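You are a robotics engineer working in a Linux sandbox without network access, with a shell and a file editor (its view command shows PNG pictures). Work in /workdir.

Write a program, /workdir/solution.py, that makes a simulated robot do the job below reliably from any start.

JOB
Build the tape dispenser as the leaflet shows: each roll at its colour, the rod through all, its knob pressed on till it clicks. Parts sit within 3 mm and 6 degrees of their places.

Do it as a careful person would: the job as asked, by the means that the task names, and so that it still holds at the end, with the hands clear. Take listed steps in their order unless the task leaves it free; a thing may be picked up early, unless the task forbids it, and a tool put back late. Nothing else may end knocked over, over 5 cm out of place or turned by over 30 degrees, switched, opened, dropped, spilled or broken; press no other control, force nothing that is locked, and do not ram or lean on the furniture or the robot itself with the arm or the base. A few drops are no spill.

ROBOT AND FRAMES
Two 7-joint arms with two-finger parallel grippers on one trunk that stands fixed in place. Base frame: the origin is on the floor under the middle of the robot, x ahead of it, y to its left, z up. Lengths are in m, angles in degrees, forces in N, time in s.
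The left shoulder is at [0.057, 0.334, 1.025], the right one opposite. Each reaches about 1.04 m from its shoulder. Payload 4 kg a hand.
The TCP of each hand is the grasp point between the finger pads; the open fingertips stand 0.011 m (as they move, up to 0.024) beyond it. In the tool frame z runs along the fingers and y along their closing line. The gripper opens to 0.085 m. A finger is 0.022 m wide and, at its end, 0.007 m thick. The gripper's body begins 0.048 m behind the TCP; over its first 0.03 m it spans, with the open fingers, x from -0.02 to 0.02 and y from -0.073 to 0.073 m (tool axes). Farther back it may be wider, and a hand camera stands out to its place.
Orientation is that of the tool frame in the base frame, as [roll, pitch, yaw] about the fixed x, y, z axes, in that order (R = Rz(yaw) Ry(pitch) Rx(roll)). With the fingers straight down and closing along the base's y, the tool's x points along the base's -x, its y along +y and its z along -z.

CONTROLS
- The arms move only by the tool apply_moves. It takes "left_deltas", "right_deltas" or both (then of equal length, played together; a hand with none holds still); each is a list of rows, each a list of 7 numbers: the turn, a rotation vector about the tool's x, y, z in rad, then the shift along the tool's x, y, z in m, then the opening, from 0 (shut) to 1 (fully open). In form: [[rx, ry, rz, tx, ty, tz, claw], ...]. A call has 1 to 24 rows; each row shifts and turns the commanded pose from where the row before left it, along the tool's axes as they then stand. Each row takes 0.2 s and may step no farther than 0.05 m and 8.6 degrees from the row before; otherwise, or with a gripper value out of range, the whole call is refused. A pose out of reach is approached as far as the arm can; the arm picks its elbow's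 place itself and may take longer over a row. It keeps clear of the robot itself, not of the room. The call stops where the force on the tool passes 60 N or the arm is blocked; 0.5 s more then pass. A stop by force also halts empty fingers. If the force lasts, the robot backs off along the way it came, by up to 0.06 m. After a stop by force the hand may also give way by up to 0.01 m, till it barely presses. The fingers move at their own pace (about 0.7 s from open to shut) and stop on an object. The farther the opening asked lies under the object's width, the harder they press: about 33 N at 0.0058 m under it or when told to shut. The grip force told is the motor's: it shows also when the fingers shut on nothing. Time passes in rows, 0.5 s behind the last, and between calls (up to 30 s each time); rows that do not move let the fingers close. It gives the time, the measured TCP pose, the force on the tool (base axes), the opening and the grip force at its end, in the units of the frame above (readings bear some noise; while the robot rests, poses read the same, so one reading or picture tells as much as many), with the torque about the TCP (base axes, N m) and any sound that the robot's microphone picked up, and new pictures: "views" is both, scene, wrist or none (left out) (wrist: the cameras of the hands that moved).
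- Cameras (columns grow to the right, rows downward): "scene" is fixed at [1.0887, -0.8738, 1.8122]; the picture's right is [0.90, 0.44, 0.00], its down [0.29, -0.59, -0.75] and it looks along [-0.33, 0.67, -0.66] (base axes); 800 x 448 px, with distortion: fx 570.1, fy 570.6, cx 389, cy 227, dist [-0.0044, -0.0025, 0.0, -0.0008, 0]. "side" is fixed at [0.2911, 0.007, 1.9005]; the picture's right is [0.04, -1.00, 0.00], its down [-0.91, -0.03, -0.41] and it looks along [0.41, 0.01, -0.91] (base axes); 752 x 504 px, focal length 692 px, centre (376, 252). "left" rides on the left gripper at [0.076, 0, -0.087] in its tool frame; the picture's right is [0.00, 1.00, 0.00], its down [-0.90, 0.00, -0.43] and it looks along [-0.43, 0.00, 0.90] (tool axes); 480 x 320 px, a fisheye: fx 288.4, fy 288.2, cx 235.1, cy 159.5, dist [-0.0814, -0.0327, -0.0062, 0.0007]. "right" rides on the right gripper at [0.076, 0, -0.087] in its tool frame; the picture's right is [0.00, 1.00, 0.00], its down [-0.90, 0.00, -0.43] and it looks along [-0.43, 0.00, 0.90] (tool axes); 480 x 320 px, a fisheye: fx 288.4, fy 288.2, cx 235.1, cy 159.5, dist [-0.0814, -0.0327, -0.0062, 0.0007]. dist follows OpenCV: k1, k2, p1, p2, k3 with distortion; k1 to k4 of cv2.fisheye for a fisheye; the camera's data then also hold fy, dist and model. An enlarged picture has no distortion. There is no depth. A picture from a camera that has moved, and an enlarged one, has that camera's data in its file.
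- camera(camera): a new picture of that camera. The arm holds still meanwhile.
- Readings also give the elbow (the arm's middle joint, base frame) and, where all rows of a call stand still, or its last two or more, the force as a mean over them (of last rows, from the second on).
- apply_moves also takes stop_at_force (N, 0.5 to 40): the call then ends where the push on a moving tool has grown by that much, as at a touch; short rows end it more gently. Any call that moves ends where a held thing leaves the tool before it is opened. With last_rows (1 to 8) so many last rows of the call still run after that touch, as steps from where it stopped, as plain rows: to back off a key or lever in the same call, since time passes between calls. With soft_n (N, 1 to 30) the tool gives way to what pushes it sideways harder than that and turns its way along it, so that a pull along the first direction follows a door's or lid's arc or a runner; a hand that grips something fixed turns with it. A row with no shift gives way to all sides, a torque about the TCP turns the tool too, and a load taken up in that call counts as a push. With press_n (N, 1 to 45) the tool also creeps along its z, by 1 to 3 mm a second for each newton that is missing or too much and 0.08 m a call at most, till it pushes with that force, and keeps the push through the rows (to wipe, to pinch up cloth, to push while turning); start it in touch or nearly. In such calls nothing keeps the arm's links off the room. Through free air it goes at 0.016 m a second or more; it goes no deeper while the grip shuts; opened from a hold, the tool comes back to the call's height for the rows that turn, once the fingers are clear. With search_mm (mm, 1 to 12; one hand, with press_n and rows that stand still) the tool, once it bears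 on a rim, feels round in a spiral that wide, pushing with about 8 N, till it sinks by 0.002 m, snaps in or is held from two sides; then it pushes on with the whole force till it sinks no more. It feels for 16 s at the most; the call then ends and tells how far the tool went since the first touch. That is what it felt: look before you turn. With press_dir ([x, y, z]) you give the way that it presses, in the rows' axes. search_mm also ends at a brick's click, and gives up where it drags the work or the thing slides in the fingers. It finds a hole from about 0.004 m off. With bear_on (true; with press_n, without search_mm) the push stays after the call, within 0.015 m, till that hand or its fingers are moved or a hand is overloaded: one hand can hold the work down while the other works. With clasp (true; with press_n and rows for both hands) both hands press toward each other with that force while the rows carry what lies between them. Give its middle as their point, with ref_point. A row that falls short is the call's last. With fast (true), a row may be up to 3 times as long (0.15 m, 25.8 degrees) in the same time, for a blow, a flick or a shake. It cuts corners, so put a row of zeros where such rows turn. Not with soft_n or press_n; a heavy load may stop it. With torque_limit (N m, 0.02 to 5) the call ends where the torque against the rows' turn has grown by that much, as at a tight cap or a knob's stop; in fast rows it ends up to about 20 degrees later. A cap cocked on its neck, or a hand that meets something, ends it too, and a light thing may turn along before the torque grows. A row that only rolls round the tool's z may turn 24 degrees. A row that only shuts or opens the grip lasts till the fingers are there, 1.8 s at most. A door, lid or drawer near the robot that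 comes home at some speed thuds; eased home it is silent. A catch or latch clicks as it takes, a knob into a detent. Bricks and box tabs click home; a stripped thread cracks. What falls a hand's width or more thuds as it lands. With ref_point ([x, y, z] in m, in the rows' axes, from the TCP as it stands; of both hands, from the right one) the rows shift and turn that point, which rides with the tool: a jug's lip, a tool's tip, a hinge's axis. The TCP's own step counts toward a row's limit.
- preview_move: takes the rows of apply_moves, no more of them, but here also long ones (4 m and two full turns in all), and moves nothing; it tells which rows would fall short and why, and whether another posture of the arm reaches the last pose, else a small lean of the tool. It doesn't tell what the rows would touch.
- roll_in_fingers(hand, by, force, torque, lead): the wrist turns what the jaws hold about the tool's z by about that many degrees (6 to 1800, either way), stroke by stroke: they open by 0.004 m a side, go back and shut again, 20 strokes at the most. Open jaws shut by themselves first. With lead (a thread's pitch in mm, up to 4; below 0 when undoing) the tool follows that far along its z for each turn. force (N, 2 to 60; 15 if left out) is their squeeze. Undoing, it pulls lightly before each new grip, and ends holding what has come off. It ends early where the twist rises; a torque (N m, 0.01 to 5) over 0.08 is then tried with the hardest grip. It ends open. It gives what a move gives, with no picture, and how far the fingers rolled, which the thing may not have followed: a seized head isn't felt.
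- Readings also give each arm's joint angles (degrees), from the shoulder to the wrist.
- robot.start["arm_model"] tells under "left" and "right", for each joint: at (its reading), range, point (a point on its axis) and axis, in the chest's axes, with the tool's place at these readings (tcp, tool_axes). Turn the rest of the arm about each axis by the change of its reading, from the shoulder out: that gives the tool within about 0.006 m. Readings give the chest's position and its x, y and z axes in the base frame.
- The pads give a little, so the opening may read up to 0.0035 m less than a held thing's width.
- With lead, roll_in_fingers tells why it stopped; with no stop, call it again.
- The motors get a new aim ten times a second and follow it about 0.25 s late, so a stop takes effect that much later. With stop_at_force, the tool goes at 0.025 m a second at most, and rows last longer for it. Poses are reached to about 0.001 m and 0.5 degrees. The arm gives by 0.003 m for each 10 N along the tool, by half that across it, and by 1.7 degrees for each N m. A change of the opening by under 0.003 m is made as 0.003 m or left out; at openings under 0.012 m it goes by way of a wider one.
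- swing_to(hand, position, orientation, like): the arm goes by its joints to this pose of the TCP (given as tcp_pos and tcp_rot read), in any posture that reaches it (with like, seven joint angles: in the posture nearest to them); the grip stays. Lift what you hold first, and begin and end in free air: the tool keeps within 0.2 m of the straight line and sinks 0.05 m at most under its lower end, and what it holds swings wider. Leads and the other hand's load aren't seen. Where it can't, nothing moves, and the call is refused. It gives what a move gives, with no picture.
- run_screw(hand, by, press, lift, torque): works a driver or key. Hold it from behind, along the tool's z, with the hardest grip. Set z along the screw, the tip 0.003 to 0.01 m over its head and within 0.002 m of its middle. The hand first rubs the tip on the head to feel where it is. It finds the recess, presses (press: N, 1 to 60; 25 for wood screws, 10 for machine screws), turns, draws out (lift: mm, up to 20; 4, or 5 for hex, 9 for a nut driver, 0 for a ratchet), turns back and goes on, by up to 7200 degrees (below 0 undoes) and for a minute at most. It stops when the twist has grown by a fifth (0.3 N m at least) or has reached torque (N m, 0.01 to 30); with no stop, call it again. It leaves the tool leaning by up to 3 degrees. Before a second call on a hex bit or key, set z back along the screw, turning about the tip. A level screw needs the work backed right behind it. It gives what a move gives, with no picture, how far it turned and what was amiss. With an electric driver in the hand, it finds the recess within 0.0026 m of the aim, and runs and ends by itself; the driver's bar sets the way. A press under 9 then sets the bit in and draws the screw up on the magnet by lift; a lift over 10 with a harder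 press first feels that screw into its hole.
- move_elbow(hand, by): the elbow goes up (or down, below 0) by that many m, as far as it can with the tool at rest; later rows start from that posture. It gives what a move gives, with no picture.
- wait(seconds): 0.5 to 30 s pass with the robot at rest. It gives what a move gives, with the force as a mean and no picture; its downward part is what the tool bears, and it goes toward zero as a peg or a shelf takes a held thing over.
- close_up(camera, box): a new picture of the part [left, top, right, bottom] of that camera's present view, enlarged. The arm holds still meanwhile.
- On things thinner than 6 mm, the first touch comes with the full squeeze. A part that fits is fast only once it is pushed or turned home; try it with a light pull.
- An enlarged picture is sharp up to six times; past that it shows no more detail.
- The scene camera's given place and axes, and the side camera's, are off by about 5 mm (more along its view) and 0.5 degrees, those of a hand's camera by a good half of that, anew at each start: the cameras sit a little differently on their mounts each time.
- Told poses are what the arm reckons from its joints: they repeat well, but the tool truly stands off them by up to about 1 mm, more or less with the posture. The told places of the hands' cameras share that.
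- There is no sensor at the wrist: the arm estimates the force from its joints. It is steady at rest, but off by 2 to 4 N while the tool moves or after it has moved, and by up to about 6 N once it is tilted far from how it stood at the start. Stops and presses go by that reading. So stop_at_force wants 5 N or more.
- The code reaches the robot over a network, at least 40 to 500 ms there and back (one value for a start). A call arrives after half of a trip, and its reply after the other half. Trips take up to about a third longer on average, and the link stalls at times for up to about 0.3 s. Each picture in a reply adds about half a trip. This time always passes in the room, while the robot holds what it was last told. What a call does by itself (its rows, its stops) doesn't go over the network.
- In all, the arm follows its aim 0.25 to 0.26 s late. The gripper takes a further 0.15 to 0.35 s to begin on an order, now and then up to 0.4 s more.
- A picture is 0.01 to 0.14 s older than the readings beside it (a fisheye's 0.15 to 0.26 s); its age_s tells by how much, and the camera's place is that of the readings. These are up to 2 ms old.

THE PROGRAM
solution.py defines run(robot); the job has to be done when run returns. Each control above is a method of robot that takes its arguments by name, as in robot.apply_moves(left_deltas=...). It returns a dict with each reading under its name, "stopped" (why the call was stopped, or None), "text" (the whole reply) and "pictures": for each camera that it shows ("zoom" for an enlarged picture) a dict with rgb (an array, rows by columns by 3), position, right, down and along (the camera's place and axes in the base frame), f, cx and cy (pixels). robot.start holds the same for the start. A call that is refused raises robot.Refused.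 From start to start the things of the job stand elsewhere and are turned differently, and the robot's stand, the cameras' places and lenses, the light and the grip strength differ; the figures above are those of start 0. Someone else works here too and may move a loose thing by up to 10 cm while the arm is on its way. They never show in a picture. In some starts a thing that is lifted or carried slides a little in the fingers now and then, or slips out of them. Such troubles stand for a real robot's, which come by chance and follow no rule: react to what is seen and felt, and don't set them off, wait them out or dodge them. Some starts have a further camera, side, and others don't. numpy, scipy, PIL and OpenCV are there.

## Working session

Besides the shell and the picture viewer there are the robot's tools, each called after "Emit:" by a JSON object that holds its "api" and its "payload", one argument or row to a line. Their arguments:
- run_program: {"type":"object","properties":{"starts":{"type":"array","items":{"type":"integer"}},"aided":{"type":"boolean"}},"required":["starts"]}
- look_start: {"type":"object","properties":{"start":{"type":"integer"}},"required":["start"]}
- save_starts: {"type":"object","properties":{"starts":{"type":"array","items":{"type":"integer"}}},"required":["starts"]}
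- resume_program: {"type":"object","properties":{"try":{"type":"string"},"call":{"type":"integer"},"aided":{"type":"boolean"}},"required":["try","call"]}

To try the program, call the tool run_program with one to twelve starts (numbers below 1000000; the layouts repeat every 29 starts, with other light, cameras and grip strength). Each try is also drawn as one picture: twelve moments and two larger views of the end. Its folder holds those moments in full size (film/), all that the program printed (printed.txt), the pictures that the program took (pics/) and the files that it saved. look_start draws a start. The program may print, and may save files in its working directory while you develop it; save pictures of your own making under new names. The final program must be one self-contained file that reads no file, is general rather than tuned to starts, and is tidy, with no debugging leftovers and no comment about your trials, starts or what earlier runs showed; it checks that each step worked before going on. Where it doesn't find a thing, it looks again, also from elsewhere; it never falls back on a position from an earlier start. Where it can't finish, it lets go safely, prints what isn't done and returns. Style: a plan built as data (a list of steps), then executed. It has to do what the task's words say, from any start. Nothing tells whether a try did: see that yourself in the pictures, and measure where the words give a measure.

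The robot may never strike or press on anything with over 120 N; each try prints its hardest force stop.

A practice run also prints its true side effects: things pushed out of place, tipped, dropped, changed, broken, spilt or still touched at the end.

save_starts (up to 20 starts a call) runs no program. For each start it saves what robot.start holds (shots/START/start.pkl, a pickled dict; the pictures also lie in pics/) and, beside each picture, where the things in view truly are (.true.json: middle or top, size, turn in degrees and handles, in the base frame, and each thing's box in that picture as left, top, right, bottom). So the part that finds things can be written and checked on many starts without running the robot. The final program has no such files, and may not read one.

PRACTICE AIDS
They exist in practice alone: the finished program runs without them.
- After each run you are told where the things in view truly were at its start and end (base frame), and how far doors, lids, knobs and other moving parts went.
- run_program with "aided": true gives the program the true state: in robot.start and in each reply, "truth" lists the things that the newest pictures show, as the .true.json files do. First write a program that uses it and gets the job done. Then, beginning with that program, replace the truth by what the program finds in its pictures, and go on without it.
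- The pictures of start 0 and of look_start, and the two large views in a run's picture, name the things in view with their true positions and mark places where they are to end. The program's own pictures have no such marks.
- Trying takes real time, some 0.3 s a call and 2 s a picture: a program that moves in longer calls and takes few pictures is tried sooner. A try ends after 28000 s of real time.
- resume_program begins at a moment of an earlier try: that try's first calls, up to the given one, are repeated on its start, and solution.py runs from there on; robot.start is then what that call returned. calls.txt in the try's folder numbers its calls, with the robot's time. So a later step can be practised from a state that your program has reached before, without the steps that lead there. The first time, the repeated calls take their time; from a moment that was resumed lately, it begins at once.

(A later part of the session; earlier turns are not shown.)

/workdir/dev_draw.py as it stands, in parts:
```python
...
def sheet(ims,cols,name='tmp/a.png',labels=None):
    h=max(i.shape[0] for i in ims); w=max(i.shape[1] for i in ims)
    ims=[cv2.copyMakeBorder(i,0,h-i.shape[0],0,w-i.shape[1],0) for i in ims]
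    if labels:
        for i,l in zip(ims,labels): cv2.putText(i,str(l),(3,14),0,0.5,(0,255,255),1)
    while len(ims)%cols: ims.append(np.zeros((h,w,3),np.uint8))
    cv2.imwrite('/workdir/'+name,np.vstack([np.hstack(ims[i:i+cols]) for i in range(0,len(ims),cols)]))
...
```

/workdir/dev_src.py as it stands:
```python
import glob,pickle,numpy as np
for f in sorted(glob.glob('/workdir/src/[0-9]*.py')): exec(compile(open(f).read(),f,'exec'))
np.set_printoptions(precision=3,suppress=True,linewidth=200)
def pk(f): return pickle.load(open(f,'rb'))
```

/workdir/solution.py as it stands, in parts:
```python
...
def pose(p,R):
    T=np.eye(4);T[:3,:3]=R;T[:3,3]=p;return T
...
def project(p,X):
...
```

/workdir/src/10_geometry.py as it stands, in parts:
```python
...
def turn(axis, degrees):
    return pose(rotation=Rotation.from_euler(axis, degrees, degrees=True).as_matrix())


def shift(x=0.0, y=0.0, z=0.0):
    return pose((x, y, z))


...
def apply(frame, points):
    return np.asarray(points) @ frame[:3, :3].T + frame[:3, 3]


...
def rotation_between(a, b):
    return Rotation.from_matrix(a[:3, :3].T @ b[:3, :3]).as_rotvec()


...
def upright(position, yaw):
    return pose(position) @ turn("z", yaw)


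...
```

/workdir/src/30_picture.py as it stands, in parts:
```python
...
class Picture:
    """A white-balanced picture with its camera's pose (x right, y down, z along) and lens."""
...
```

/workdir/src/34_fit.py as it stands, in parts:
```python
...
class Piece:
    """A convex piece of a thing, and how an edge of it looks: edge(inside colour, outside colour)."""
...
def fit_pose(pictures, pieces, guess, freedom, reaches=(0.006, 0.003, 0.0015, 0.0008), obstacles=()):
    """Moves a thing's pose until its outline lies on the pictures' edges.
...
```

View /workdir/tmp/a.png

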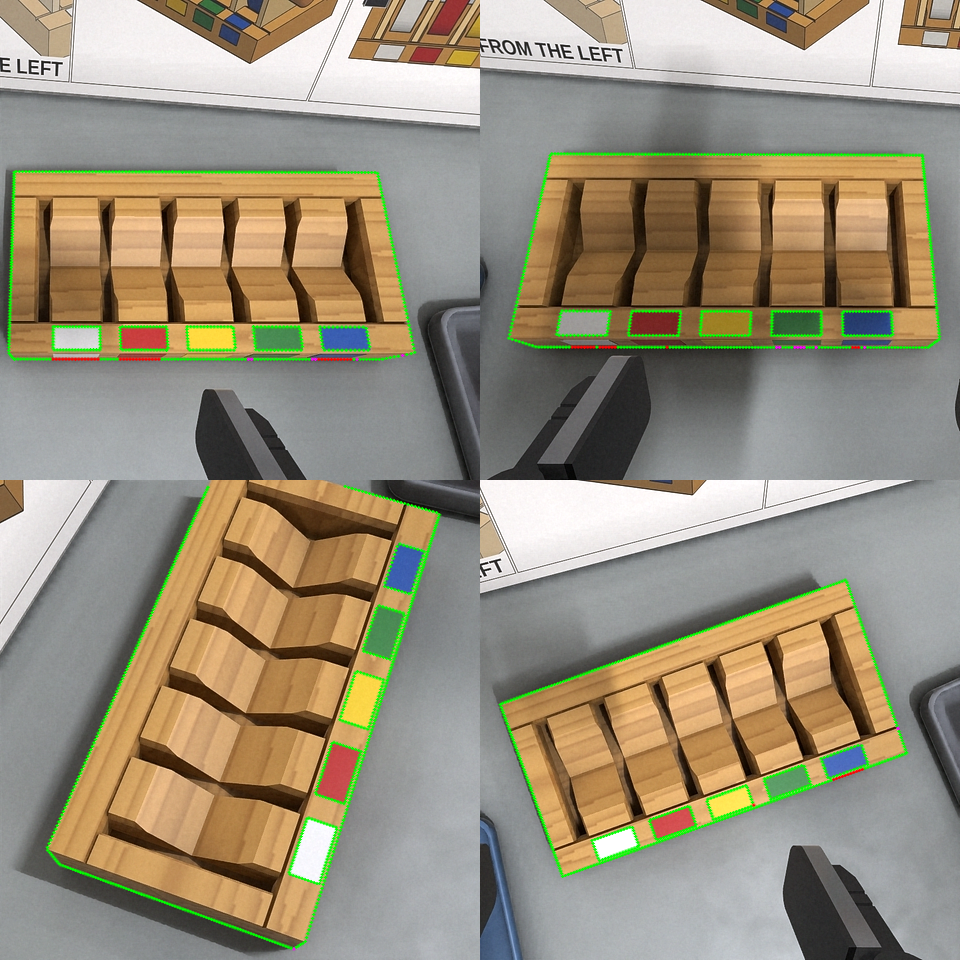

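```bash
cd /workdir; cat > src/20_parts.py <<'E'
# ---------------------------------------------------------------- the parts and the gripper
# Every part's y axis runs along the rod once it is built in; the base's marks are on its -x side.

TABLE = 0.74
BASE_SIZE = (0.104, 0.208, 0.024)
PITCH = 0.0347
SLOTS = [PITCH * (2.5 - i) for i in range(6)]
CRADLES = [PITCH * (2 - i) for i in range(5)]
MARK_X, MARK_SIZE = -0.0445, (0.012, 0.024, 0.00001)
PARTITION_SIZE = (0.070, 0.006, 0.054)
ROLL_RADIUS, ROLL_WIDTH = 0.028, 0.020

OPEN = 0.085
FINGERTIP = 0.0245                  # beyond the TCP, with the jaws on a part
WRIST_LENGTH = 0.3095
MOUNT = pose((0.0763, 0, -0.0867), Rotation.from_euler("zxy", (90, 0, -25.5), degrees=True).as_matrix())
CAMERA_AHEAD = pose(rotation=np.diag([1.0, -1.0, -1.0]))    # fingers down, closing along y, camera on the far side


E
cat > src/32_looks.py <<'E'
# ---------------------------------------------------------------- how the parts look

def chroma(colours):
    logs = np.log(colours + 0.02)
    return np.stack([logs[..., 0] - logs[..., 1], logs[..., 2] - logs[..., 1]], axis=-1)


def likeness(colours, tint, width=0.5):
    return np.clip(1 - np.linalg.norm(chroma(colours) - tint, axis=-1) / width, 0, 1)


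def tinted(tint, width=0.5):
    """The edge of something with this tint."""
    return lambda inside, outside: likeness(inside, tint, width) - likeness(outside, tint, width)


def framed_by(tint):
    return lambda inside, outside: likeness(outside, tint) - likeness(inside, tint)


def darker(inside, outside):
    dark, light = inside.mean(-1), outside.mean(-1)
    contrast = np.clip(np.linalg.norm(outside - inside, axis=-1) / (dark + light + 0.05), 0, 0.6)
    return 2 * contrast * (light > dark) * np.clip((light - 0.3) / 0.15, 0, 1)


BASE_WOOD = (0.25, -0.5)


E
cat > src/36_models.py <<'E'
def pad_pieces(width):
    """The two finger pads of the fully open gripper, in the tool frame."""
    half, tip, corner, thick, length = 0.011, 0.011, 0.005, 0.0066, 0.0375
    face = width / 2 + 0.0001
    arc = np.linspace(0, np.pi / 2, 8)
    rounding = np.c_[half - corner + corner * np.cos(arc), tip - corner + corner * np.sin(arc)]
    profile = np.vstack([rounding, rounding * (-1, 1), [(half, tip - length), (-half, tip - length)]])

    def against_background(points):
        x, y, z = points.T
        inner = (x < 0.005) & (abs(y) < face + 0.0015) & ((z > tip - length + 0.001) | (x < 0.0002 - half))
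        return inner | (z > tip - 0.009)

    return [Piece(np.vstack([np.insert(profile, 1, side * (face + depth), axis=1) for depth in (0, thick)]),
                  darker, against_background) for side in (1, -1)]


BASE_BODY = box((BASE_SIZE[0], BASE_SIZE[1], BASE_SIZE[2] - 0.001), (0, 0, BASE_SIZE[2] / 2 + 0.0005))
BASE_PIECES = [Piece(BASE_BODY, tinted(BASE_WOOD), hides=False)] + [
    Piece(box(MARK_SIZE, (MARK_X, y, BASE_SIZE[2] + 0.0001)), framed_by(BASE_WOOD), hides=False) for y in CRADLES]


E
cat > src/50_hand.py <<'E'
# ---------------------------------------------------------------- the hands

class Trouble(Exception):
    """A step did not work out."""


class Hand:
    NATURAL = np.array([0.0, 40.0, 0.0, 90.0, 0.0, 40.0, 0.0])

    def __init__(self, robot, name):
        self.robot, self.name = robot, name
        self.side = 1 if name == "left" else -1
        self.model = robot.start["arm_model"][name]
        self.chest = pose(robot.start["chest position"], np.array(robot.start["chest axes"]).T)
        self.shoulder = apply(self.chest, self.model["point"][1])
        self.mount, self.white = MOUNT, (128, 128, 128)
        self.read(robot.start)
        self.aim = self.tcp.copy()
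        self.opening = min(self.width, OPEN)

    def read(self, reply):
        turned = Rotation.from_euler("xyz", reply[f"{self.name}_tcp_rot"], degrees=True)
        self.tcp = pose(reply[f"{self.name}_tcp_pos"], turned.as_matrix())
        self.force = np.array(reply[f"{self.name}_contact_force"])
        self.width = reply[f"{self.name}_grip_width"]
        self.joints = np.array(reply[f"{self.name}_joint angles"])
        self.reply = reply

    # ---- kinematics

    def tool_at(self, joints):
        frame = self.chest
        for angle, zero, point, axis in zip(joints, self.model["at"], self.model["point"], self.model["axis"]):
            rotation = Rotation.from_rotvec(np.radians(angle - zero) * np.array(axis)).as_matrix()
            frame = frame @ pose(point - rotation @ point, rotation)
        return frame @ pose(self.model["tcp"], np.array(self.model["tool_axes"]).T)

    def posture_for(self, target):
        """Joint angles that reach the target with the elbow up and the wrist unwound."""
        def misses(joints):
            tool = self.tool_at(joints)
            return np.r_[1000 * (tool[:3, 3] - target[:3, 3]), 200 * rotation_between(tool, target),
                         (joints - self.NATURAL) * (0.002, 0.002, 0.02, 0.002, 0.005, 0.002, 0.002)]
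        return least_squares(misses, self.NATURAL, bounds=np.array(self.model["range"]).T, max_nfev=60).x

    def stretch(self, target):
        """How far the wrist is from the shoulder at this pose."""
        return np.linalg.norm(apply(target, (0, 0, -WRIST_LENGTH)) - self.shoulder)

    # ---- moving

    def rows(self, target, step=0.04, count=1):
        """Rows that lead from the commanded pose straight to the target."""
        distance, angle = gap(self.aim, target)
        count = max(count, int(np.ceil(max(distance / step, angle / 7))))
        spin, way = rotation_between(self.aim, target) / count, (target[:3, 3] - self.aim[:3, 3]) / count
        rows = []
        for i in range(count):
            axes = self.aim[:3, :3] @ Rotation.from_rotvec(spin * i).as_matrix()
            rows.append([*map(float, spin), *map(float, axes.T @ way), self.opening / OPEN])
        return rows

    def still(self, count=1):
        return [[0.0] * 6 + [self.opening / OPEN]] * count

    def play(self, rows, **options):
        """Plays rows; tells why they were stopped, if they were."""
        for first in range(0, len(rows), 24):
            self.read(self.robot.apply_moves(**{f"{self.name}_deltas": rows[first:first + 24]}, **options))
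            if self.reply["stopped"]:
                return self.reply["stopped"]
        return None

    def move(self, target, step=0.04, settle=1, touch=None):
        """Moves straight to the target. With touch (N) it stops there and tells so."""
        options = {"stop_at_force": touch} if touch else {}
        stopped = self.play(self.rows(target, step) + self.still(settle), **options)
        distance, angle = gap(self.tcp, target)
        arrived = not stopped and distance < 0.004 and angle < 1.5
        self.aim = target.copy() if arrived else self.tcp.copy()
        return arrived

    def swing(self, target):
        orientation = Rotation.from_matrix(target[:3, :3]).as_euler("xyz", degrees=True)
        self.read(self.robot.swing_to(hand=self.name, position=target[:3, 3].tolist(), orientation=orientation.tolist(),
                                      like=self.posture_for(target).tolist()))
        self.aim = target.copy() if gap(self.tcp, target)[0] < 0.004 else self.tcp.copy()

    def grip(self, opening):
        self.opening = opening
        self.play(self.still())
        return self.width

    # ---- looking

    def look(self, points=None, margin=8):
        """A picture from the hand's camera; with points, enlarged to the part that shows them."""
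        frame = self.tcp @ self.mount
        if points is None:
            return Picture(self.robot.camera(camera=self.name)["pictures"][self.name], frame, self.white)
        whole = Picture(self.robot.start["pictures"][self.name], frame)
        pixels = whole.project(points)
        low = np.clip(pixels.min(0) - margin, 0, whole.size - 40)
        high = np.clip(pixels.max(0) + margin, low + 40, whole.size)
        reply = self.robot.close_up(camera=self.name, box=[int(v) for v in (*low, *high)])
        return Picture(reply["pictures"]["zoom"], frame, self.white)

    def calibrate(self):
        """Takes the white balance from the table and the camera's true mount from the open fingers."""
        rgb = self.robot.camera(camera=self.name)["pictures"][self.name]["rgb"]
        self.white = np.median(rgb[20:240].reshape(-1, 3), axis=0)
        pads = pad_pieces(self.width)
        pictures = [self.look(apply(self.tcp, pad.vertices), 18) for pad in pads]
        fit = fit_pose(pictures, pads, self.tcp, (0.004, 0.004, 0.004, 0.4, 0.4, 0.4),
                       (0.008, 0.007, 0.004, 0.002, 0.001, 0.0005, 0.0003))
        self.mount = inv(fit.frame) @ self.tcp @ self.mount
        return fit.share


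E
cat > dev_tail.py <<'E'
# ======== development only
import pickle
np.set_printoptions(precision=2,suppress=True,linewidth=200)
LOG=open('log.txt','w')
def log(*a):
    print(*a,file=LOG);LOG.flush()
def vec(T): return np.r_[T[:3,3]*1e3,np.degrees(Rotation.from_matrix(T[:3,:3]).as_rotvec())]
TRUTH=[[]]
class Spy:
    def __init__(s,r): s._r=r;s.start=r.start;s.Refused=r.Refused;s.n=0;TRUTH[0]=r.start.get('truth') or []
    def __getattr__(s,k):
        def f(**a):
            s.n+=1
            try: d=getattr(s._r,k)(**a)
            except s.Refused as e:
                log(f'#{s.n} {k} REFUSED',e);raise
            if d.get('truth'): TRUTH[0]=d['truth']
            if k in('apply_moves','swing_to','move_elbow','wait'):
                hs=[h for h in('left','right') if h+'_deltas' in a or a.get('hand')==h]
                extra=[l for l in d['text'].split('\n') if not l.startswith(('time','left','right','chest'))]
                for h in hs: log(f'  #{s.n} t{d["time"]} {k[:5]} {h[0]} p',np.array(d[h+'_tcp_pos'])*1e3,'F',d[h+'_contact_force'],'w',d[h+'_grip_width'],'q',np.round(d[h+'_joint angles']).astype(int),*extra)
            return d
        return f
NP=[0];_look=Hand.look
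def look(self,*a,**k):
    p=_look(self,*a,**k);NP[0]+=1
    d=dict(p.__dict__);d['rgb']=cv2.imencode('.png',np.round(p.rgb*np.float32(self.white)).astype(np.uint8))[1];d.update(white=self.white,truth=TRUTH[0],tcp=self.tcp,width=self.width,hand=self.name)
    pickle.dump(d,open(f'v{NP[0]:03d}.pkl','wb'));log(f'  #{self.robot.n} pic v{NP[0]:03d} {self.name}');return p
Hand.look=look
def truth(name): return [t for t in TRUTH[0] if t['name']==name]
E
cat >> dev_draw.py <<'E'
def lv(run,n):
    d=pk(f'/workdir/runs/{run}/v{n:03d}.pkl');p=Picture.__new__(Picture);p.__dict__.update(d);p.rgb=cv2.imdecode(d['rgb'],1).astype(np.float32)/np.float32(d['white']);return p
def raw(p): return np.clip(p.rgb*np.float32(p.white),0,255).astype(np.uint8)[...,::-1].copy()
E
cat > show.py <<'E'
import sys
from dev_draw import *
run=sys.argv[1];cols=int(sys.argv[2]);ns=[int(x) for x in sys.argv[3:]]
sheet([raw(lv(run,n)) for n in ns],cols,labels=ns)
E
cat > exp3.py <<'E'
def lean(p): return turn('y',-p)
def run(robot):
    robot=Spy(robot);T0=list(TRUTH[0])
    L,R=Hand(robot,'left'),Hand(robot,'right')
    home={h:pose((0.6,0.3*h.side,1.0))@lean(25)@CAMERA_AHEAD for h in(L,R)}
    for h in(L,R):
        h.swing(home[h]);h.move(home[h]);log('calib',h.calibrate(),vec(inv(MOUNT)@h.mount));h.look()
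    get=lambda n:sorted([t for t in T0 if t['name']==n],key=lambda t:t['centre'][1])
    b=get('dispenser base')[0];B=upright(np.array(b['centre'])-[0,0,0.012],b['yaw']+90)
    def base(h):
        nonlocal B
        f=fit_pose([h.look(apply(B,BASE_BODY))],BASE_PIECES,B,(0.003,0.003,0.002,0,0,1));B=f.frame;log('base',vec(B),f.share)
    def pick_pitch(h,fn):
        for p in range(20,60,5):
            if max(h.stretch(T) for T in fn(p))<0.69: break
        log('pitch',p);return p
    for t,y in zip(get('partition'),SLOTS[::-1]):
        P=upright(t['centre'],t['yaw']+90)
        G=lambda p:shift(0.005,0,0.005)@lean(p)@CAMERA_AHEAD@shift(z=-FINGERTIP)
        S=lambda z:B@shift(0,y,z+0.027)
        p=pick_pitch(L,lambda p:[P@G(p),shift(z=0.08)@S(0.005)@G(p)])
        L.opening=0.024
        L.move(shift(z=0.06)@P@G(p));L.look(apply(P,box((0.08,0.06,0.06))))
        L.move(P@G(p),0.02);L.grip(0);L.move(shift(z=0.09)@P@G(p),0.025)
        L.look(apply(shift(z=0.09)@P,box(PARTITION_SIZE)))
        L.move(S(0.095)@shift(-0.05)@G(p));base(L);log(truth('partition'))
        L.move(S(0.03)@G(p),0.02);L.move(S(0.002)@G(p),0.005,touch=6);log('depth',vec(inv(B)@L.tcp@inv(G(p))))
        L.grip(0.016);L.move(shift(z=0.07)@L.aim,0.025);L.look();log([(t['centre'],t['yaw'],t['tilt']) for t in truth('partition')])
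    L.opening=OPEN
    for Tt in (B@shift(0,0.16,0.075)@turn('z',-90)@lean(60)@CAMERA_AHEAD,):
        L.move(shift(z=0.1)@Tt);L.move(Tt);base(L);L.look(apply(B,box((0.08,0.02,0.06),(0,SLOTS[0],0.035))))
    L.move(shift(z=0.1)@L.aim);L.move(home[L])
    rolls=get('satin roll')[::-1]
    for k,y in zip((3,0,4,2,1),CRADLES):
        t=rolls[k];P=upright(t['centre'],t['yaw']+90)
        G=lambda p:shift(0.004,0,0.016+0.006*np.sin(np.radians(p))+0.005*(1-np.cos(np.radians(p))))@lean(p)@CAMERA_AHEAD@shift(z=-FINGERTIP)
        S=lambda z:B@shift(0,y,z)
        p=pick_pitch(R,lambda p:[P@G(p),shift(z=0.06)@S(0.045)@G(p)])
        R.opening=0.036
        R.move(shift(z=0.06)@P@G(p));R.look(apply(P,box((0.08,0.06,0.06))))
        R.move(P@G(p),0.02);R.grip(0);R.move(shift(z=0.09)@P@G(p),0.025)
        R.look(apply(shift(z=0.09)@P,box((0.056,0.02,0.056))))
        R.move(S(0.125)@shift(-0.05)@G(p));base(R)
        R.move(S(0.10)@G(p),0.02);R.move(S(0.04)@G(p),0.005,touch=6);log('depth',vec(inv(B)@R.tcp@inv(G(p))))
        R.grip(0.027);R.move(shift(z=0.07)@R.aim,0.025);R.look();log([(t['centre'],t['yaw'],t['tilt']) for t in truth('satin roll')])
    R.opening=OPEN
    t=get('steel rod')[0];P=upright(t['centre'],t['yaw']-180)
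    for Tt in (P@shift(-0.04,0,0.12)@lean(25)@CAMERA_AHEAD,P@shift(-0.02,-0.1,0.06)@turn('z',0)@lean(45)@CAMERA_AHEAD,P@shift(0,-0.1,0.06)@turn('z',-90)@CAMERA_AHEAD):
        R.move(Tt);R.look(apply(P,box((0.03,0.23,0.03))));R.look(apply(P,box((0.03,0.04,0.03),(0,-0.095,0))));R.look(apply(P,box((0.02,0.04,0.02),(0,0.095,0))))
    t=get('rod knob')[0];P=upright(t['centre'],t['yaw'])
    for Tt in (P@shift(-0.02,0,0.06)@lean(25)@CAMERA_AHEAD,P@shift(0,-0.03,0.05)@turn('z',-90)@CAMERA_AHEAD,P@shift(0,0.03,0.05)@turn('z',90)@CAMERA_AHEAD):
        L.move(shift(z=0.03)@Tt);L.move(Tt);L.look(apply(P,box((0.03,0.03,0.03))))
E
cat src/[0-9]*.py dev_tail.py exp3.py > solution.py
```

```text
(no output)
```

Emit:
{"api": "run_program", "payload": {
  "starts": [0],
  "aided": true
}}

```text
start 0: the program ran to its end; ended at 276 s after 183 calls; force stops 0; side effects: none; picture: runs/007_start0/film.png
truly, at the start (base frame, m): dispenser base middle [0.756, 0.01, 0.752], turned -94.0 degrees; partition middle [0.735, 0.405, 0.771], turned -90.0 degrees; partition middle [0.735, 0.367, 0.771], turned -90.0 degrees; partition middle [0.735, 0.329, 0.771], turned -90.0 degrees; partition middle [0.735, 0.291, 0.771], turned -90.0 degrees; partition middle [0.735, 0.253, 0.771], turned -90.0 degrees; partition middle [0.735, 0.215, 0.771], turned -90.0 degrees; satin roll middle [0.736, -0.313, 0.772], turned -94.0 degrees; satin roll middle [0.748, -0.16, 0.772], turned -94.0 degrees; satin roll middle [0.732, -0.364, 0.772], turned -94.0 degrees; satin roll middle [0.74, -0.262, 0.772], turned -94.0 degrees; satin roll middle [0.744, -0.211, 0.772], turned -94.0 degrees; steel rod middle [0.645, -0.256, 0.758], turned 176.0 degrees; rod knob middle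 [0.643, 0.264, 0.755], turned 0.0 degrees; satin roll tray middle [0.701, -0.259, 0.749], turned -94.0 degrees
truly, at the end (base frame, m): dispenser base middle [0.758, 0.009, 0.752], turned -94.0 degrees; partition middle [0.764, 0.095, 0.775], turned -94.0 degrees; partition middle [0.761, 0.06, 0.775], turned -94.0 degrees; partition middle [0.759, 0.026, 0.775], turned -94.0 degrees; partition middle [0.756, -0.009, 0.775], turned -94.0 degrees; partition middle [0.754, -0.043, 0.775], turned -94.0 degrees; partition middle [0.751, -0.078, 0.775], turned -94.0 degrees; satin roll middle [0.763, 0.08, 0.782], turned -94.0 degrees; satin roll middle [0.76, 0.044, 0.782], turned -94.0 degrees; satin roll middle [0.757, 0.01, 0.782], turned -96.0 degrees; satin roll middle [0.755, -0.024, 0.782], turned -95.0 degrees; satin roll middle [0.752, -0.06, 0.782], turned -94.0 degrees; steel rod middle [0.645, -0.256, 0.758], turned 176.0 degrees; rod knob middle [0.643, 0.264, 0.755], turned 0.0 degrees; partition tray middle [0.7, 0.311, 0.748], turned -90.0 degrees; satin roll tray middle [0.701, -0.259, 0.749], turned -94.0 degrees
```

```bash
cd /workdir; grep -v -e "^\[{" -e " pic " runs/007_start0/log.txt | cut -c1-210 | awk 'NR<36 || (NR>100 && NR<125)'; grep -e depth -e "^base" -e pitch runs/007_start0/log.txt | tail -22; ls runs/007_start0/v*.pkl | wc -l
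```

```text
  #1 t7.5 swing l p [600.2 300.2 999.9] F [0.8, -0.8, 0.6] w 0.0853 q [ 4 18  0 99  2 38 -5]
  #2 t8.6 apply l p [600.2 300.3 999.9] F [0.9, -0.8, 0.8] w 0.0853 q [ 4 18  0 99  2 38 -5]
calib 0.9175257731958762 [-1.91 -0.34 -1.23  0.3   0.12 -0.34]
  #7 t18.5 swing r p [ 599.9 -299.9  999.8] F [0.1, 0.3, -1.6] w 0.0853 q [ 4 18  0 99  3 37 -6]
  #8 t19.6 apply r p [ 599.9 -300.   999.8] F [0.1, 0.2, -1.7] w 0.0853 q [ 4 18  0 99  3 38 -6]
calib 0.8163265306122449 [ 0.76 -4.84  0.56  0.06  0.14  0.19]
pitch 30
  #13 t23.5 apply l p [727.6 214.9 857. ] F [-0.7, -1.3, 0.1] w 0.0236 q [ 16  43   6  88   6  20 -18]
  #15 t25.5 apply l p [727.6 215.2 797.4] F [0.3, 0.1, 1.2] w 0.024 q [ 17  49   7  90   6  12 -19]
  #16 t26.9 apply l p [727.6 215.3 797.6] F [0.3, 0.1, 1.4] w 0.006 q [ 17  49   7  90   6  12 -19]
  #17 t28.6 apply l p [727.2 215.1 887.3] F [0.6, -0.2, -0.8] w 0.006 q [ 16  41   6  86   6  24 -17]
  #19 t31.6 apply l p [692.5 -73.2 888.1] F [0.0, -1.3, 0.9] w 0.006 q [ 46  52  16  62   6  42 -39]
base [755.63   9.77 739.89   0.     0.    -4.2 ] 0.9192439862542955
  #21 t34.0 apply l p [741.6 -76.1 823.2] F [0.0, -1.2, -0.1] w 0.006 q [ 42  62  14  52   5  41 -37]
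  #22 t36.2 apply l p [742.7 -76.8 801.3] F [-1.6, -0.9, 0.8] w 0.006 q [ 42  64  14  52   5  39 -38] stopped in row 7 (left hand): the force on the tool changed by as much as was asked; the commanded pose now 
depth [  0.6  -87.28  35.17   0.     0.2   -0.  ]
  #23 t37.4 apply l p [742.7 -76.9 801.3] F [-1.4, -0.9, 0.5] w 0.0159 q [ 42  64  14  52   5  39 -38]
  #24 t38.9 apply l p [742.6 -76.2 871.1] F [-1.3, -1.0, 0.6] w 0.0159 q [ 42  60  14  50   5  46 -36]
[([0.735, 0.405, 0.771], -90.0, 0), ([0.735, 0.367, 0.771], -90.0, 0), ([0.735, 0.329, 0.771], -90.0, 0), ([0.735, 0.291, 0.771], -90.0, 0), ([0.735, 0.253, 0.771], -90.0, 0), ([0.75, -0.077, 0.775], -94.0, 0)]
pitch 25
  #26 t42.0 apply l p [729.4 253.9 858.4] F [-0.6, -0.2, 0.4] w 0.024 q [  9  44   3  83   3  28 -10]
  #28 t44.0 apply l p [729.3 253.2 797.4] F [0.3, -1.6, 1.7] w 0.024 q [ 10  49   3  85   3  21 -11]
  #29 t45.5 apply l p [729.2 253.1 797.3] F [0.3, -1.6, 1.8] w 0.006 q [ 10  49   3  85   3  21 -11]
  #30 t47.3 apply l p [729.7 253.5 887.6] F [-0.2, 0.4, -0.3] w 0.006 q [  9  42   3  81   3  32 -10]
  #32 t50.4 apply l p [695.8 -38.2 888.6] F [0.3, -1.0, -0.8] w 0.006 q [ 40  51  11  61   6  46 -34]
base [756.31   9.19 739.93   0.     0.    -4.14] 0.9259259259259259
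  #34 t52.8 apply l p [746.7 -41.6 823.7] F [0.9, 0.3, 0.3] w 0.006 q [ 36  62  10  50   4  46 -32]
  #35 t55.1 apply l p [746.8 -42.  801.1] F [-0.2, -1.1, 1.6] w 0.006 q [ 37  64  10  51   4  44 -32] stopped in row 7 (left hand): the force on the tool changed by as much as was asked; the commanded pose now 
depth [ -0.43 -51.79  33.96  -0.09  -0.     0.  ]
  #36 t56.6 apply l p [746.8 -42.  801.1] F [-0.1, -1.0, 1.4] w 0.0159 q [ 37  64  10  51   4  44 -32]
  #37 t58.2 apply l p [746.8 -41.6 870.8] F [-1.0, -1.1, -0.6] w 0.0159 q [ 36  59  10  47   4  52 -31]
[([0.735, 0.405, 0.771], -90.0, 0), ([0.735, 0.367, 0.771], -90.0, 0), ([0.735, 0.329, 0.771], -90.0, 0), ([0.735, 0.291, 0.771], -90.0, 0), ([0.753, -0.042, 0.775], -94.0, 0), ([0.75, -0.077, 0.775], -94.0, 0)
pitch 25
  #39 t61.5 apply l p [729.8 291.  858.1] F [-1.3, 0.4, 0.2] w 0.024 q [ 4 44  0 84  3 28 -6]
  #41 t63.4 apply l p [729.8 290.7 797.5] F [0.1, 0.9, 1.0] w 0.024 q [ 4 49  1 86  3 20 -6]
  #108 t167.8 apply r p [753.4  80.2 898.6] F [0.0, -0.5, -1.4] w 0.0276 q [ 48  61  26  47   1  48 -45]
[([0.763, 0.079, 0.782], -94.0, 7), ([0.747, -0.16, 0.772], -94.0, 3), ([0.732, -0.364, 0.772], -94.0, 3), ([0.74, -0.262, 0.772], -94.0, 3), ([0.744, -0.211, 0.772], -94.0, 3)]
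pitch 30
  #110 t170.7 apply r p [ 739.3 -159.9  872.7] F [0.6, -0.6, -0.9] w 0.0364 q [ 28  46  16  81   1  27 -24]
  #112 t172.9 apply r p [ 739.5 -159.4  812.4] F [-0.2, 0.4, -0.7] w 0.0364 q [ 28  51  16  83   0  20 -25]
  #113 t174.4 apply r p [ 739.6 -159.5  812.7] F [-0.2, 0.4, -0.4] w 0.02 q [ 28  51  16  83   0  20 -25]
  #114 t176.2 apply r p [ 739.  -159.8  902.6] F [-0.4, 0.3, -1.9] w 0.02 q [ 28  43  16  79   1  31 -23]
  #116 t178.8 apply r p [701.8  48.1 906.2] F [1.3, -0.2, -1.8] w 0.02 q [ 48  52  23  60   2  47 -43]
base [757.75   9.06 741.4    0.     0.    -4.29] 0.803680981595092
  #118 t180.8 apply r p [752.1  43.9 881. ] F [-0.5, 0.4, -0.5] w 0.02 q [ 43  60  21  48   1  50 -41]
  #119 t184.3 apply r p [751.4  45.6 828.8] F [0.2, 0.8, 1.5] w 0.02 q [ 44  63  22  52   1  44 -42] stopped in row 13 (right hand): the force on the tool changed by as much as was asked; the commanded pose now
depth [-0.67 36.05 46.54  0.17 -0.2  -0.21]
  #120 t185.6 apply r p [751.3  45.7 828.7] F [0.5, 0.9, -0.1] w 0.0276 q [ 44  63  22  52   1  44 -42]
  #121 t187.2 apply r p [751.9  44.9 898.7] F [0.8, -0.5, 0.5] w 0.0276 q [ 43  59  21  47   1  52 -40]
[([0.763, 0.08, 0.782], -94.0, 7), ([0.76, 0.044, 0.782], -94.0, 4), ([0.732, -0.364, 0.772], -94.0, 3), ([0.74, -0.262, 0.772], -94.0, 3), ([0.744, -0.211, 0.772], -94.0, 3)]
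pitch 25
  #123 t190.8 apply r p [ 726.1 -364.   873.6] F [1.0, 0.7, -0.4] w 0.0364 q [-1 42  2 84 -2 29  0]
  #125 t193.0 apply r p [ 726.4 -363.7  813.4] F [1.1, 0.8, -0.8] w 0.0364 q [-2 47  2 86 -2 21  1]
  #126 t194.6 apply r p [ 726.4 -363.7  813.4] F [1.2, 0.6, -0.7] w 0.02 q [-2 47  2 86 -2 21  1]
  #127 t196.3 apply r p [ 726.4 -363.8  903.9] F [-0.6, 0.8, -1.0] w 0.02 q [-1 40  3 82 -2 34  0]
  #129 t199.7 apply r p [701.8  12.6 907.8] F [0.6, 0.0, -2.2] w 0.02 q [ 42  51  16  60   3  51 -39]
base [758.07   9.23 741.53   0.     0.    -4.34] 0.6933534743202417
  #131 t201.7 apply r p [752.    9.5 882.5] F [-0.2, 0.7, -1.5] w 0.02 q [ 37  58  15  48   2  54 -36]
  #132 t205.0 apply r p [752.2   9.6 828.9] F [1.4, 0.5, 1.2] w 0.02 q [ 37  62  15  51   2  48 -37] stopped in row 13 (right hand): the force on the tool changed by as much as was asked; the commanded pose now
pitch 20
base [756.58   8.05 740.22   0.     0.    -4.24] 0.8697749196141479
depth [ 1.07 51.63 34.06 -0.19 -0.   -0.02]
pitch 20
base [756.46   7.88 740.02   0.     0.    -4.18] 0.8710247349823321
depth [ 0.98 86.81 34.86 -0.09  0.   -0.25]
base [756.73   8.31 740.02   0.     0.    -4.26] 0.7927007299270074
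pitch 35
base [757.74   9.16 741.27   0.     0.    -4.31] 0.6867088607594937
depth [ 0.5  71.25 47.21  0.16 -0.5   0.22]
pitch 30
base [757.75   9.06 741.4    0.     0.    -4.29] 0.803680981595092
depth [-0.67 36.05 46.54  0.17 -0.2  -0.21]
pitch 25
base [758.07   9.23 741.53   0.     0.    -4.34] 0.6933534743202417
depth [ 0.47 -0.04 46.16 -0.    0.    0.34]
pitch 20
base [758.25   9.56 741.53   0.     0.    -4.31] 0.7698289269051322
depth [  1.11 -34.03  45.99   0.09   0.1   -0.06]
pitch 20
base [758.28   9.51 741.21   0.     0.    -4.3 ] 0.7757475083056479
depth [  0.56 -68.62  46.4    0.09   0.1   -0.07]
64
```

```bash
cd /workdir && ls && wc -l src/*.py *.py && cat src/00_head.py src/10_geometry.py src/20_parts.py src/30_picture.py src/32_looks.py
```

```text
dev_draw.py
dev_ik.py
dev_load.py
dev_shape.py
dev_src.py
dev_tail.py
exp3.py
exp_lib.py
mont.py
pics
runs
shots
show.py
solution.py
src
start0
t_base.py
t_col.py
t_fing.py
tmp
   12 src/00_head.py
   61 src/10_geometry.py
   19 src/20_parts.py
   46 src/30_picture.py
   29 src/32_looks.py
  137 src/34_fit.py
   22 src/36_models.py
  119 src/50_hand.py
   23 dev_draw.py
   23 dev_ik.py
   10 dev_load.py
   33 dev_shape.py
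    4 dev_src.py
   30 dev_tail.py
   52 exp3.py
   53 exp_lib.py
    8 mont.py
    4 show.py
  527 solution.py
   28 t_base.py
   13 t_col.py
   48 t_fing.py
 1301 total
"""Builds the tape dispenser: partitions, rolls, rod and knob, in the leaflet's order."""

import itertools
from dataclasses import dataclass, field

import cv2
import numpy as np
from scipy.optimize import least_squares
from scipy.spatial import ConvexHull
from scipy.spatial.transform import Rotation


# ---------------------------------------------------------------- geometry

def pose(position=(0, 0, 0), rotation=np.eye(3)):
    matrix = np.eye(4)
    matrix[:3, :3], matrix[:3, 3] = rotation, position
    return matrix


def turn(axis, degrees):
    return pose(rotation=Rotation.from_euler(axis, degrees, degrees=True).as_matrix())


def shift(x=0.0, y=0.0, z=0.0):
    return pose((x, y, z))


def twist(vector):
    """The pose with this shift (first three) and rotation vector (last three)."""
    return pose(vector[:3], Rotation.from_rotvec(vector[3:]).as_matrix())


def inv(frame):
    return pose(-frame[:3, :3].T @ frame[:3, 3], frame[:3, :3].T)


def apply(frame, points):
    return np.asarray(points) @ frame[:3, :3].T + frame[:3, 3]


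def unit(vectors):
    return vectors / np.maximum(np.linalg.norm(vectors, axis=-1, keepdims=True), 1e-12)


def rotation_between(a, b):
    return Rotation.from_matrix(a[:3, :3].T @ b[:3, :3]).as_rotvec()


def gap(a, b):
    """Distance (m) and angle (degrees) between two poses."""
    return np.linalg.norm(a[:3, 3] - b[:3, 3]), np.degrees(np.linalg.norm(rotation_between(a, b)))


def heading(frame):
    """The yaw, in degrees, that the frame's y axis has from the base's y."""
    return np.degrees(np.arctan2(-frame[0, 1], frame[1, 1]))


def upright(position, yaw):
    return pose(position) @ turn("z", yaw)


def box(size, centre=(0, 0, 0)):
    return np.array(list(itertools.product((-0.5, 0.5), repeat=3))) * size + centre


def lathe(*profile, sides=40):
    """Vertices of a body of revolution about y, from (y, radius) pairs."""
    angles = np.linspace(0, 2 * np.pi, sides, endpoint=False)
    return np.vstack([np.c_[r * np.cos(angles), np.full(sides, y), r * np.sin(angles)] for y, r in profile])


# ---------------------------------------------------------------- the parts and the gripper
# Every part's y axis runs along the rod once it is built in; the base's marks are on its -x side.

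TABLE = 0.74
BASE_SIZE = (0.104, 0.208, 0.024)
PITCH = 0.0347
SLOTS = [PITCH * (2.5 - i) for i in range(6)]
CRADLES = [PITCH * (2 - i) for i in range(5)]
MARK_X, MARK_SIZE = -0.0445, (0.012, 0.024, 0.00001)
PARTITION_SIZE = (0.070, 0.006, 0.054)
ROLL_RADIUS, ROLL_WIDTH = 0.028, 0.020

OPEN = 0.085
FINGERTIP = 0.0245                  # beyond the TCP, with the jaws on a part
WRIST_LENGTH = 0.3095
MOUNT = pose((0.0763, 0, -0.0867), Rotation.from_euler("zxy", (90, 0, -25.5), degrees=True).as_matrix())
CAMERA_AHEAD = pose(rotation=np.diag([1.0, -1.0, -1.0]))    # fingers down, closing along y, camera on the far side


# ---------------------------------------------------------------- pictures

class Picture:
    """A white-balanced picture with its camera's pose (x right, y down, z along) and lens."""

    def __init__(self, data, frame=None, white=(128, 128, 128)):
        self.frame = told_frame(data) if frame is None else frame
        self.eye = self.frame[:3, 3]
        self.rgb = data["rgb"].astype(np.float32) / np.float32(white)
        self.size = np.array(self.rgb.shape[1::-1])
        self.focal = np.array([data["f"], data.get("fy", data["f"])])
        self.centre = np.array([data["cx"], data["cy"]]) - 0.5
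        self.model, self.dist = data.get("model"), data.get("dist")

    def project(self, points):
        local = (np.asarray(points) - self.eye) @ self.frame[:3, :3]
        flat = local[..., :2] / np.maximum(local[..., 2:], 1e-4)
        radius = np.maximum(np.linalg.norm(flat, axis=-1, keepdims=True), 1e-9)
        k = self.dist
        if self.model == "fisheye":
            t = np.minimum(np.arctan(radius), 1.2)
            flat = flat * t * (1 + k[0] * t**2 + k[1] * t**4 + k[2] * t**6 + k[3] * t**8) / radius
        elif self.model == "radial":
            r2 = np.minimum(radius, 1.2)**2
            flat = (flat * (1 + k[0] * r2 + k[1] * r2**2 + k[4] * r2**3)
                    + 2 * flat * (flat @ (k[3], k[2]))[..., None] + r2 * (k[3], k[2]))
        return flat * self.focal + self.centre

    def shows(self, pixels, margin=0):
        return np.all((pixels >= margin) & (pixels <= self.size - 1 - margin), axis=-1)

    def pixels_per_metre(self, point):
        return self.focal[0] / np.linalg.norm(point - self.eye)


def told_frame(data):
    axes = np.column_stack([data["right"], data["down"], data["along"]])
    return pose(data["position"], Rotation.from_matrix(axes).as_matrix())


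def sample(image, pixels):
    grid = np.float32(pixels).reshape(-1, pixels.shape[-2], 2)
    values = cv2.remap(image, grid, None, cv2.INTER_LINEAR, borderMode=cv2.BORDER_REPLICATE)
    return values.reshape(pixels.shape[:-1] + image.shape[2:])


# ---------------------------------------------------------------- how the parts look

def chroma(colours):
    logs = np.log(colours + 0.02)
    return np.stack([logs[..., 0] - logs[..., 1], logs[..., 2] - logs[..., 1]], axis=-1)


def likeness(colours, tint, width=0.5):
    return np.clip(1 - np.linalg.norm(chroma(colours) - tint, axis=-1) / width, 0, 1)


def tinted(tint, width=0.5):
    """The edge of something with this tint."""
    return lambda inside, outside: likeness(inside, tint, width) - likeness(outside, tint, width)


def framed_by(tint):
    return lambda inside, outside: likeness(outside, tint) - likeness(inside, tint)


def darker(inside, outside):
    dark, light = inside.mean(-1), outside.mean(-1)
    contrast = np.clip(np.linalg.norm(outside - inside, axis=-1) / (dark + light + 0.05), 0, 0.6)
    return 2 * contrast * (light > dark) * np.clip((light - 0.3) / 0.15, 0, 1)


BASE_WOOD = (0.25, -0.5)
```

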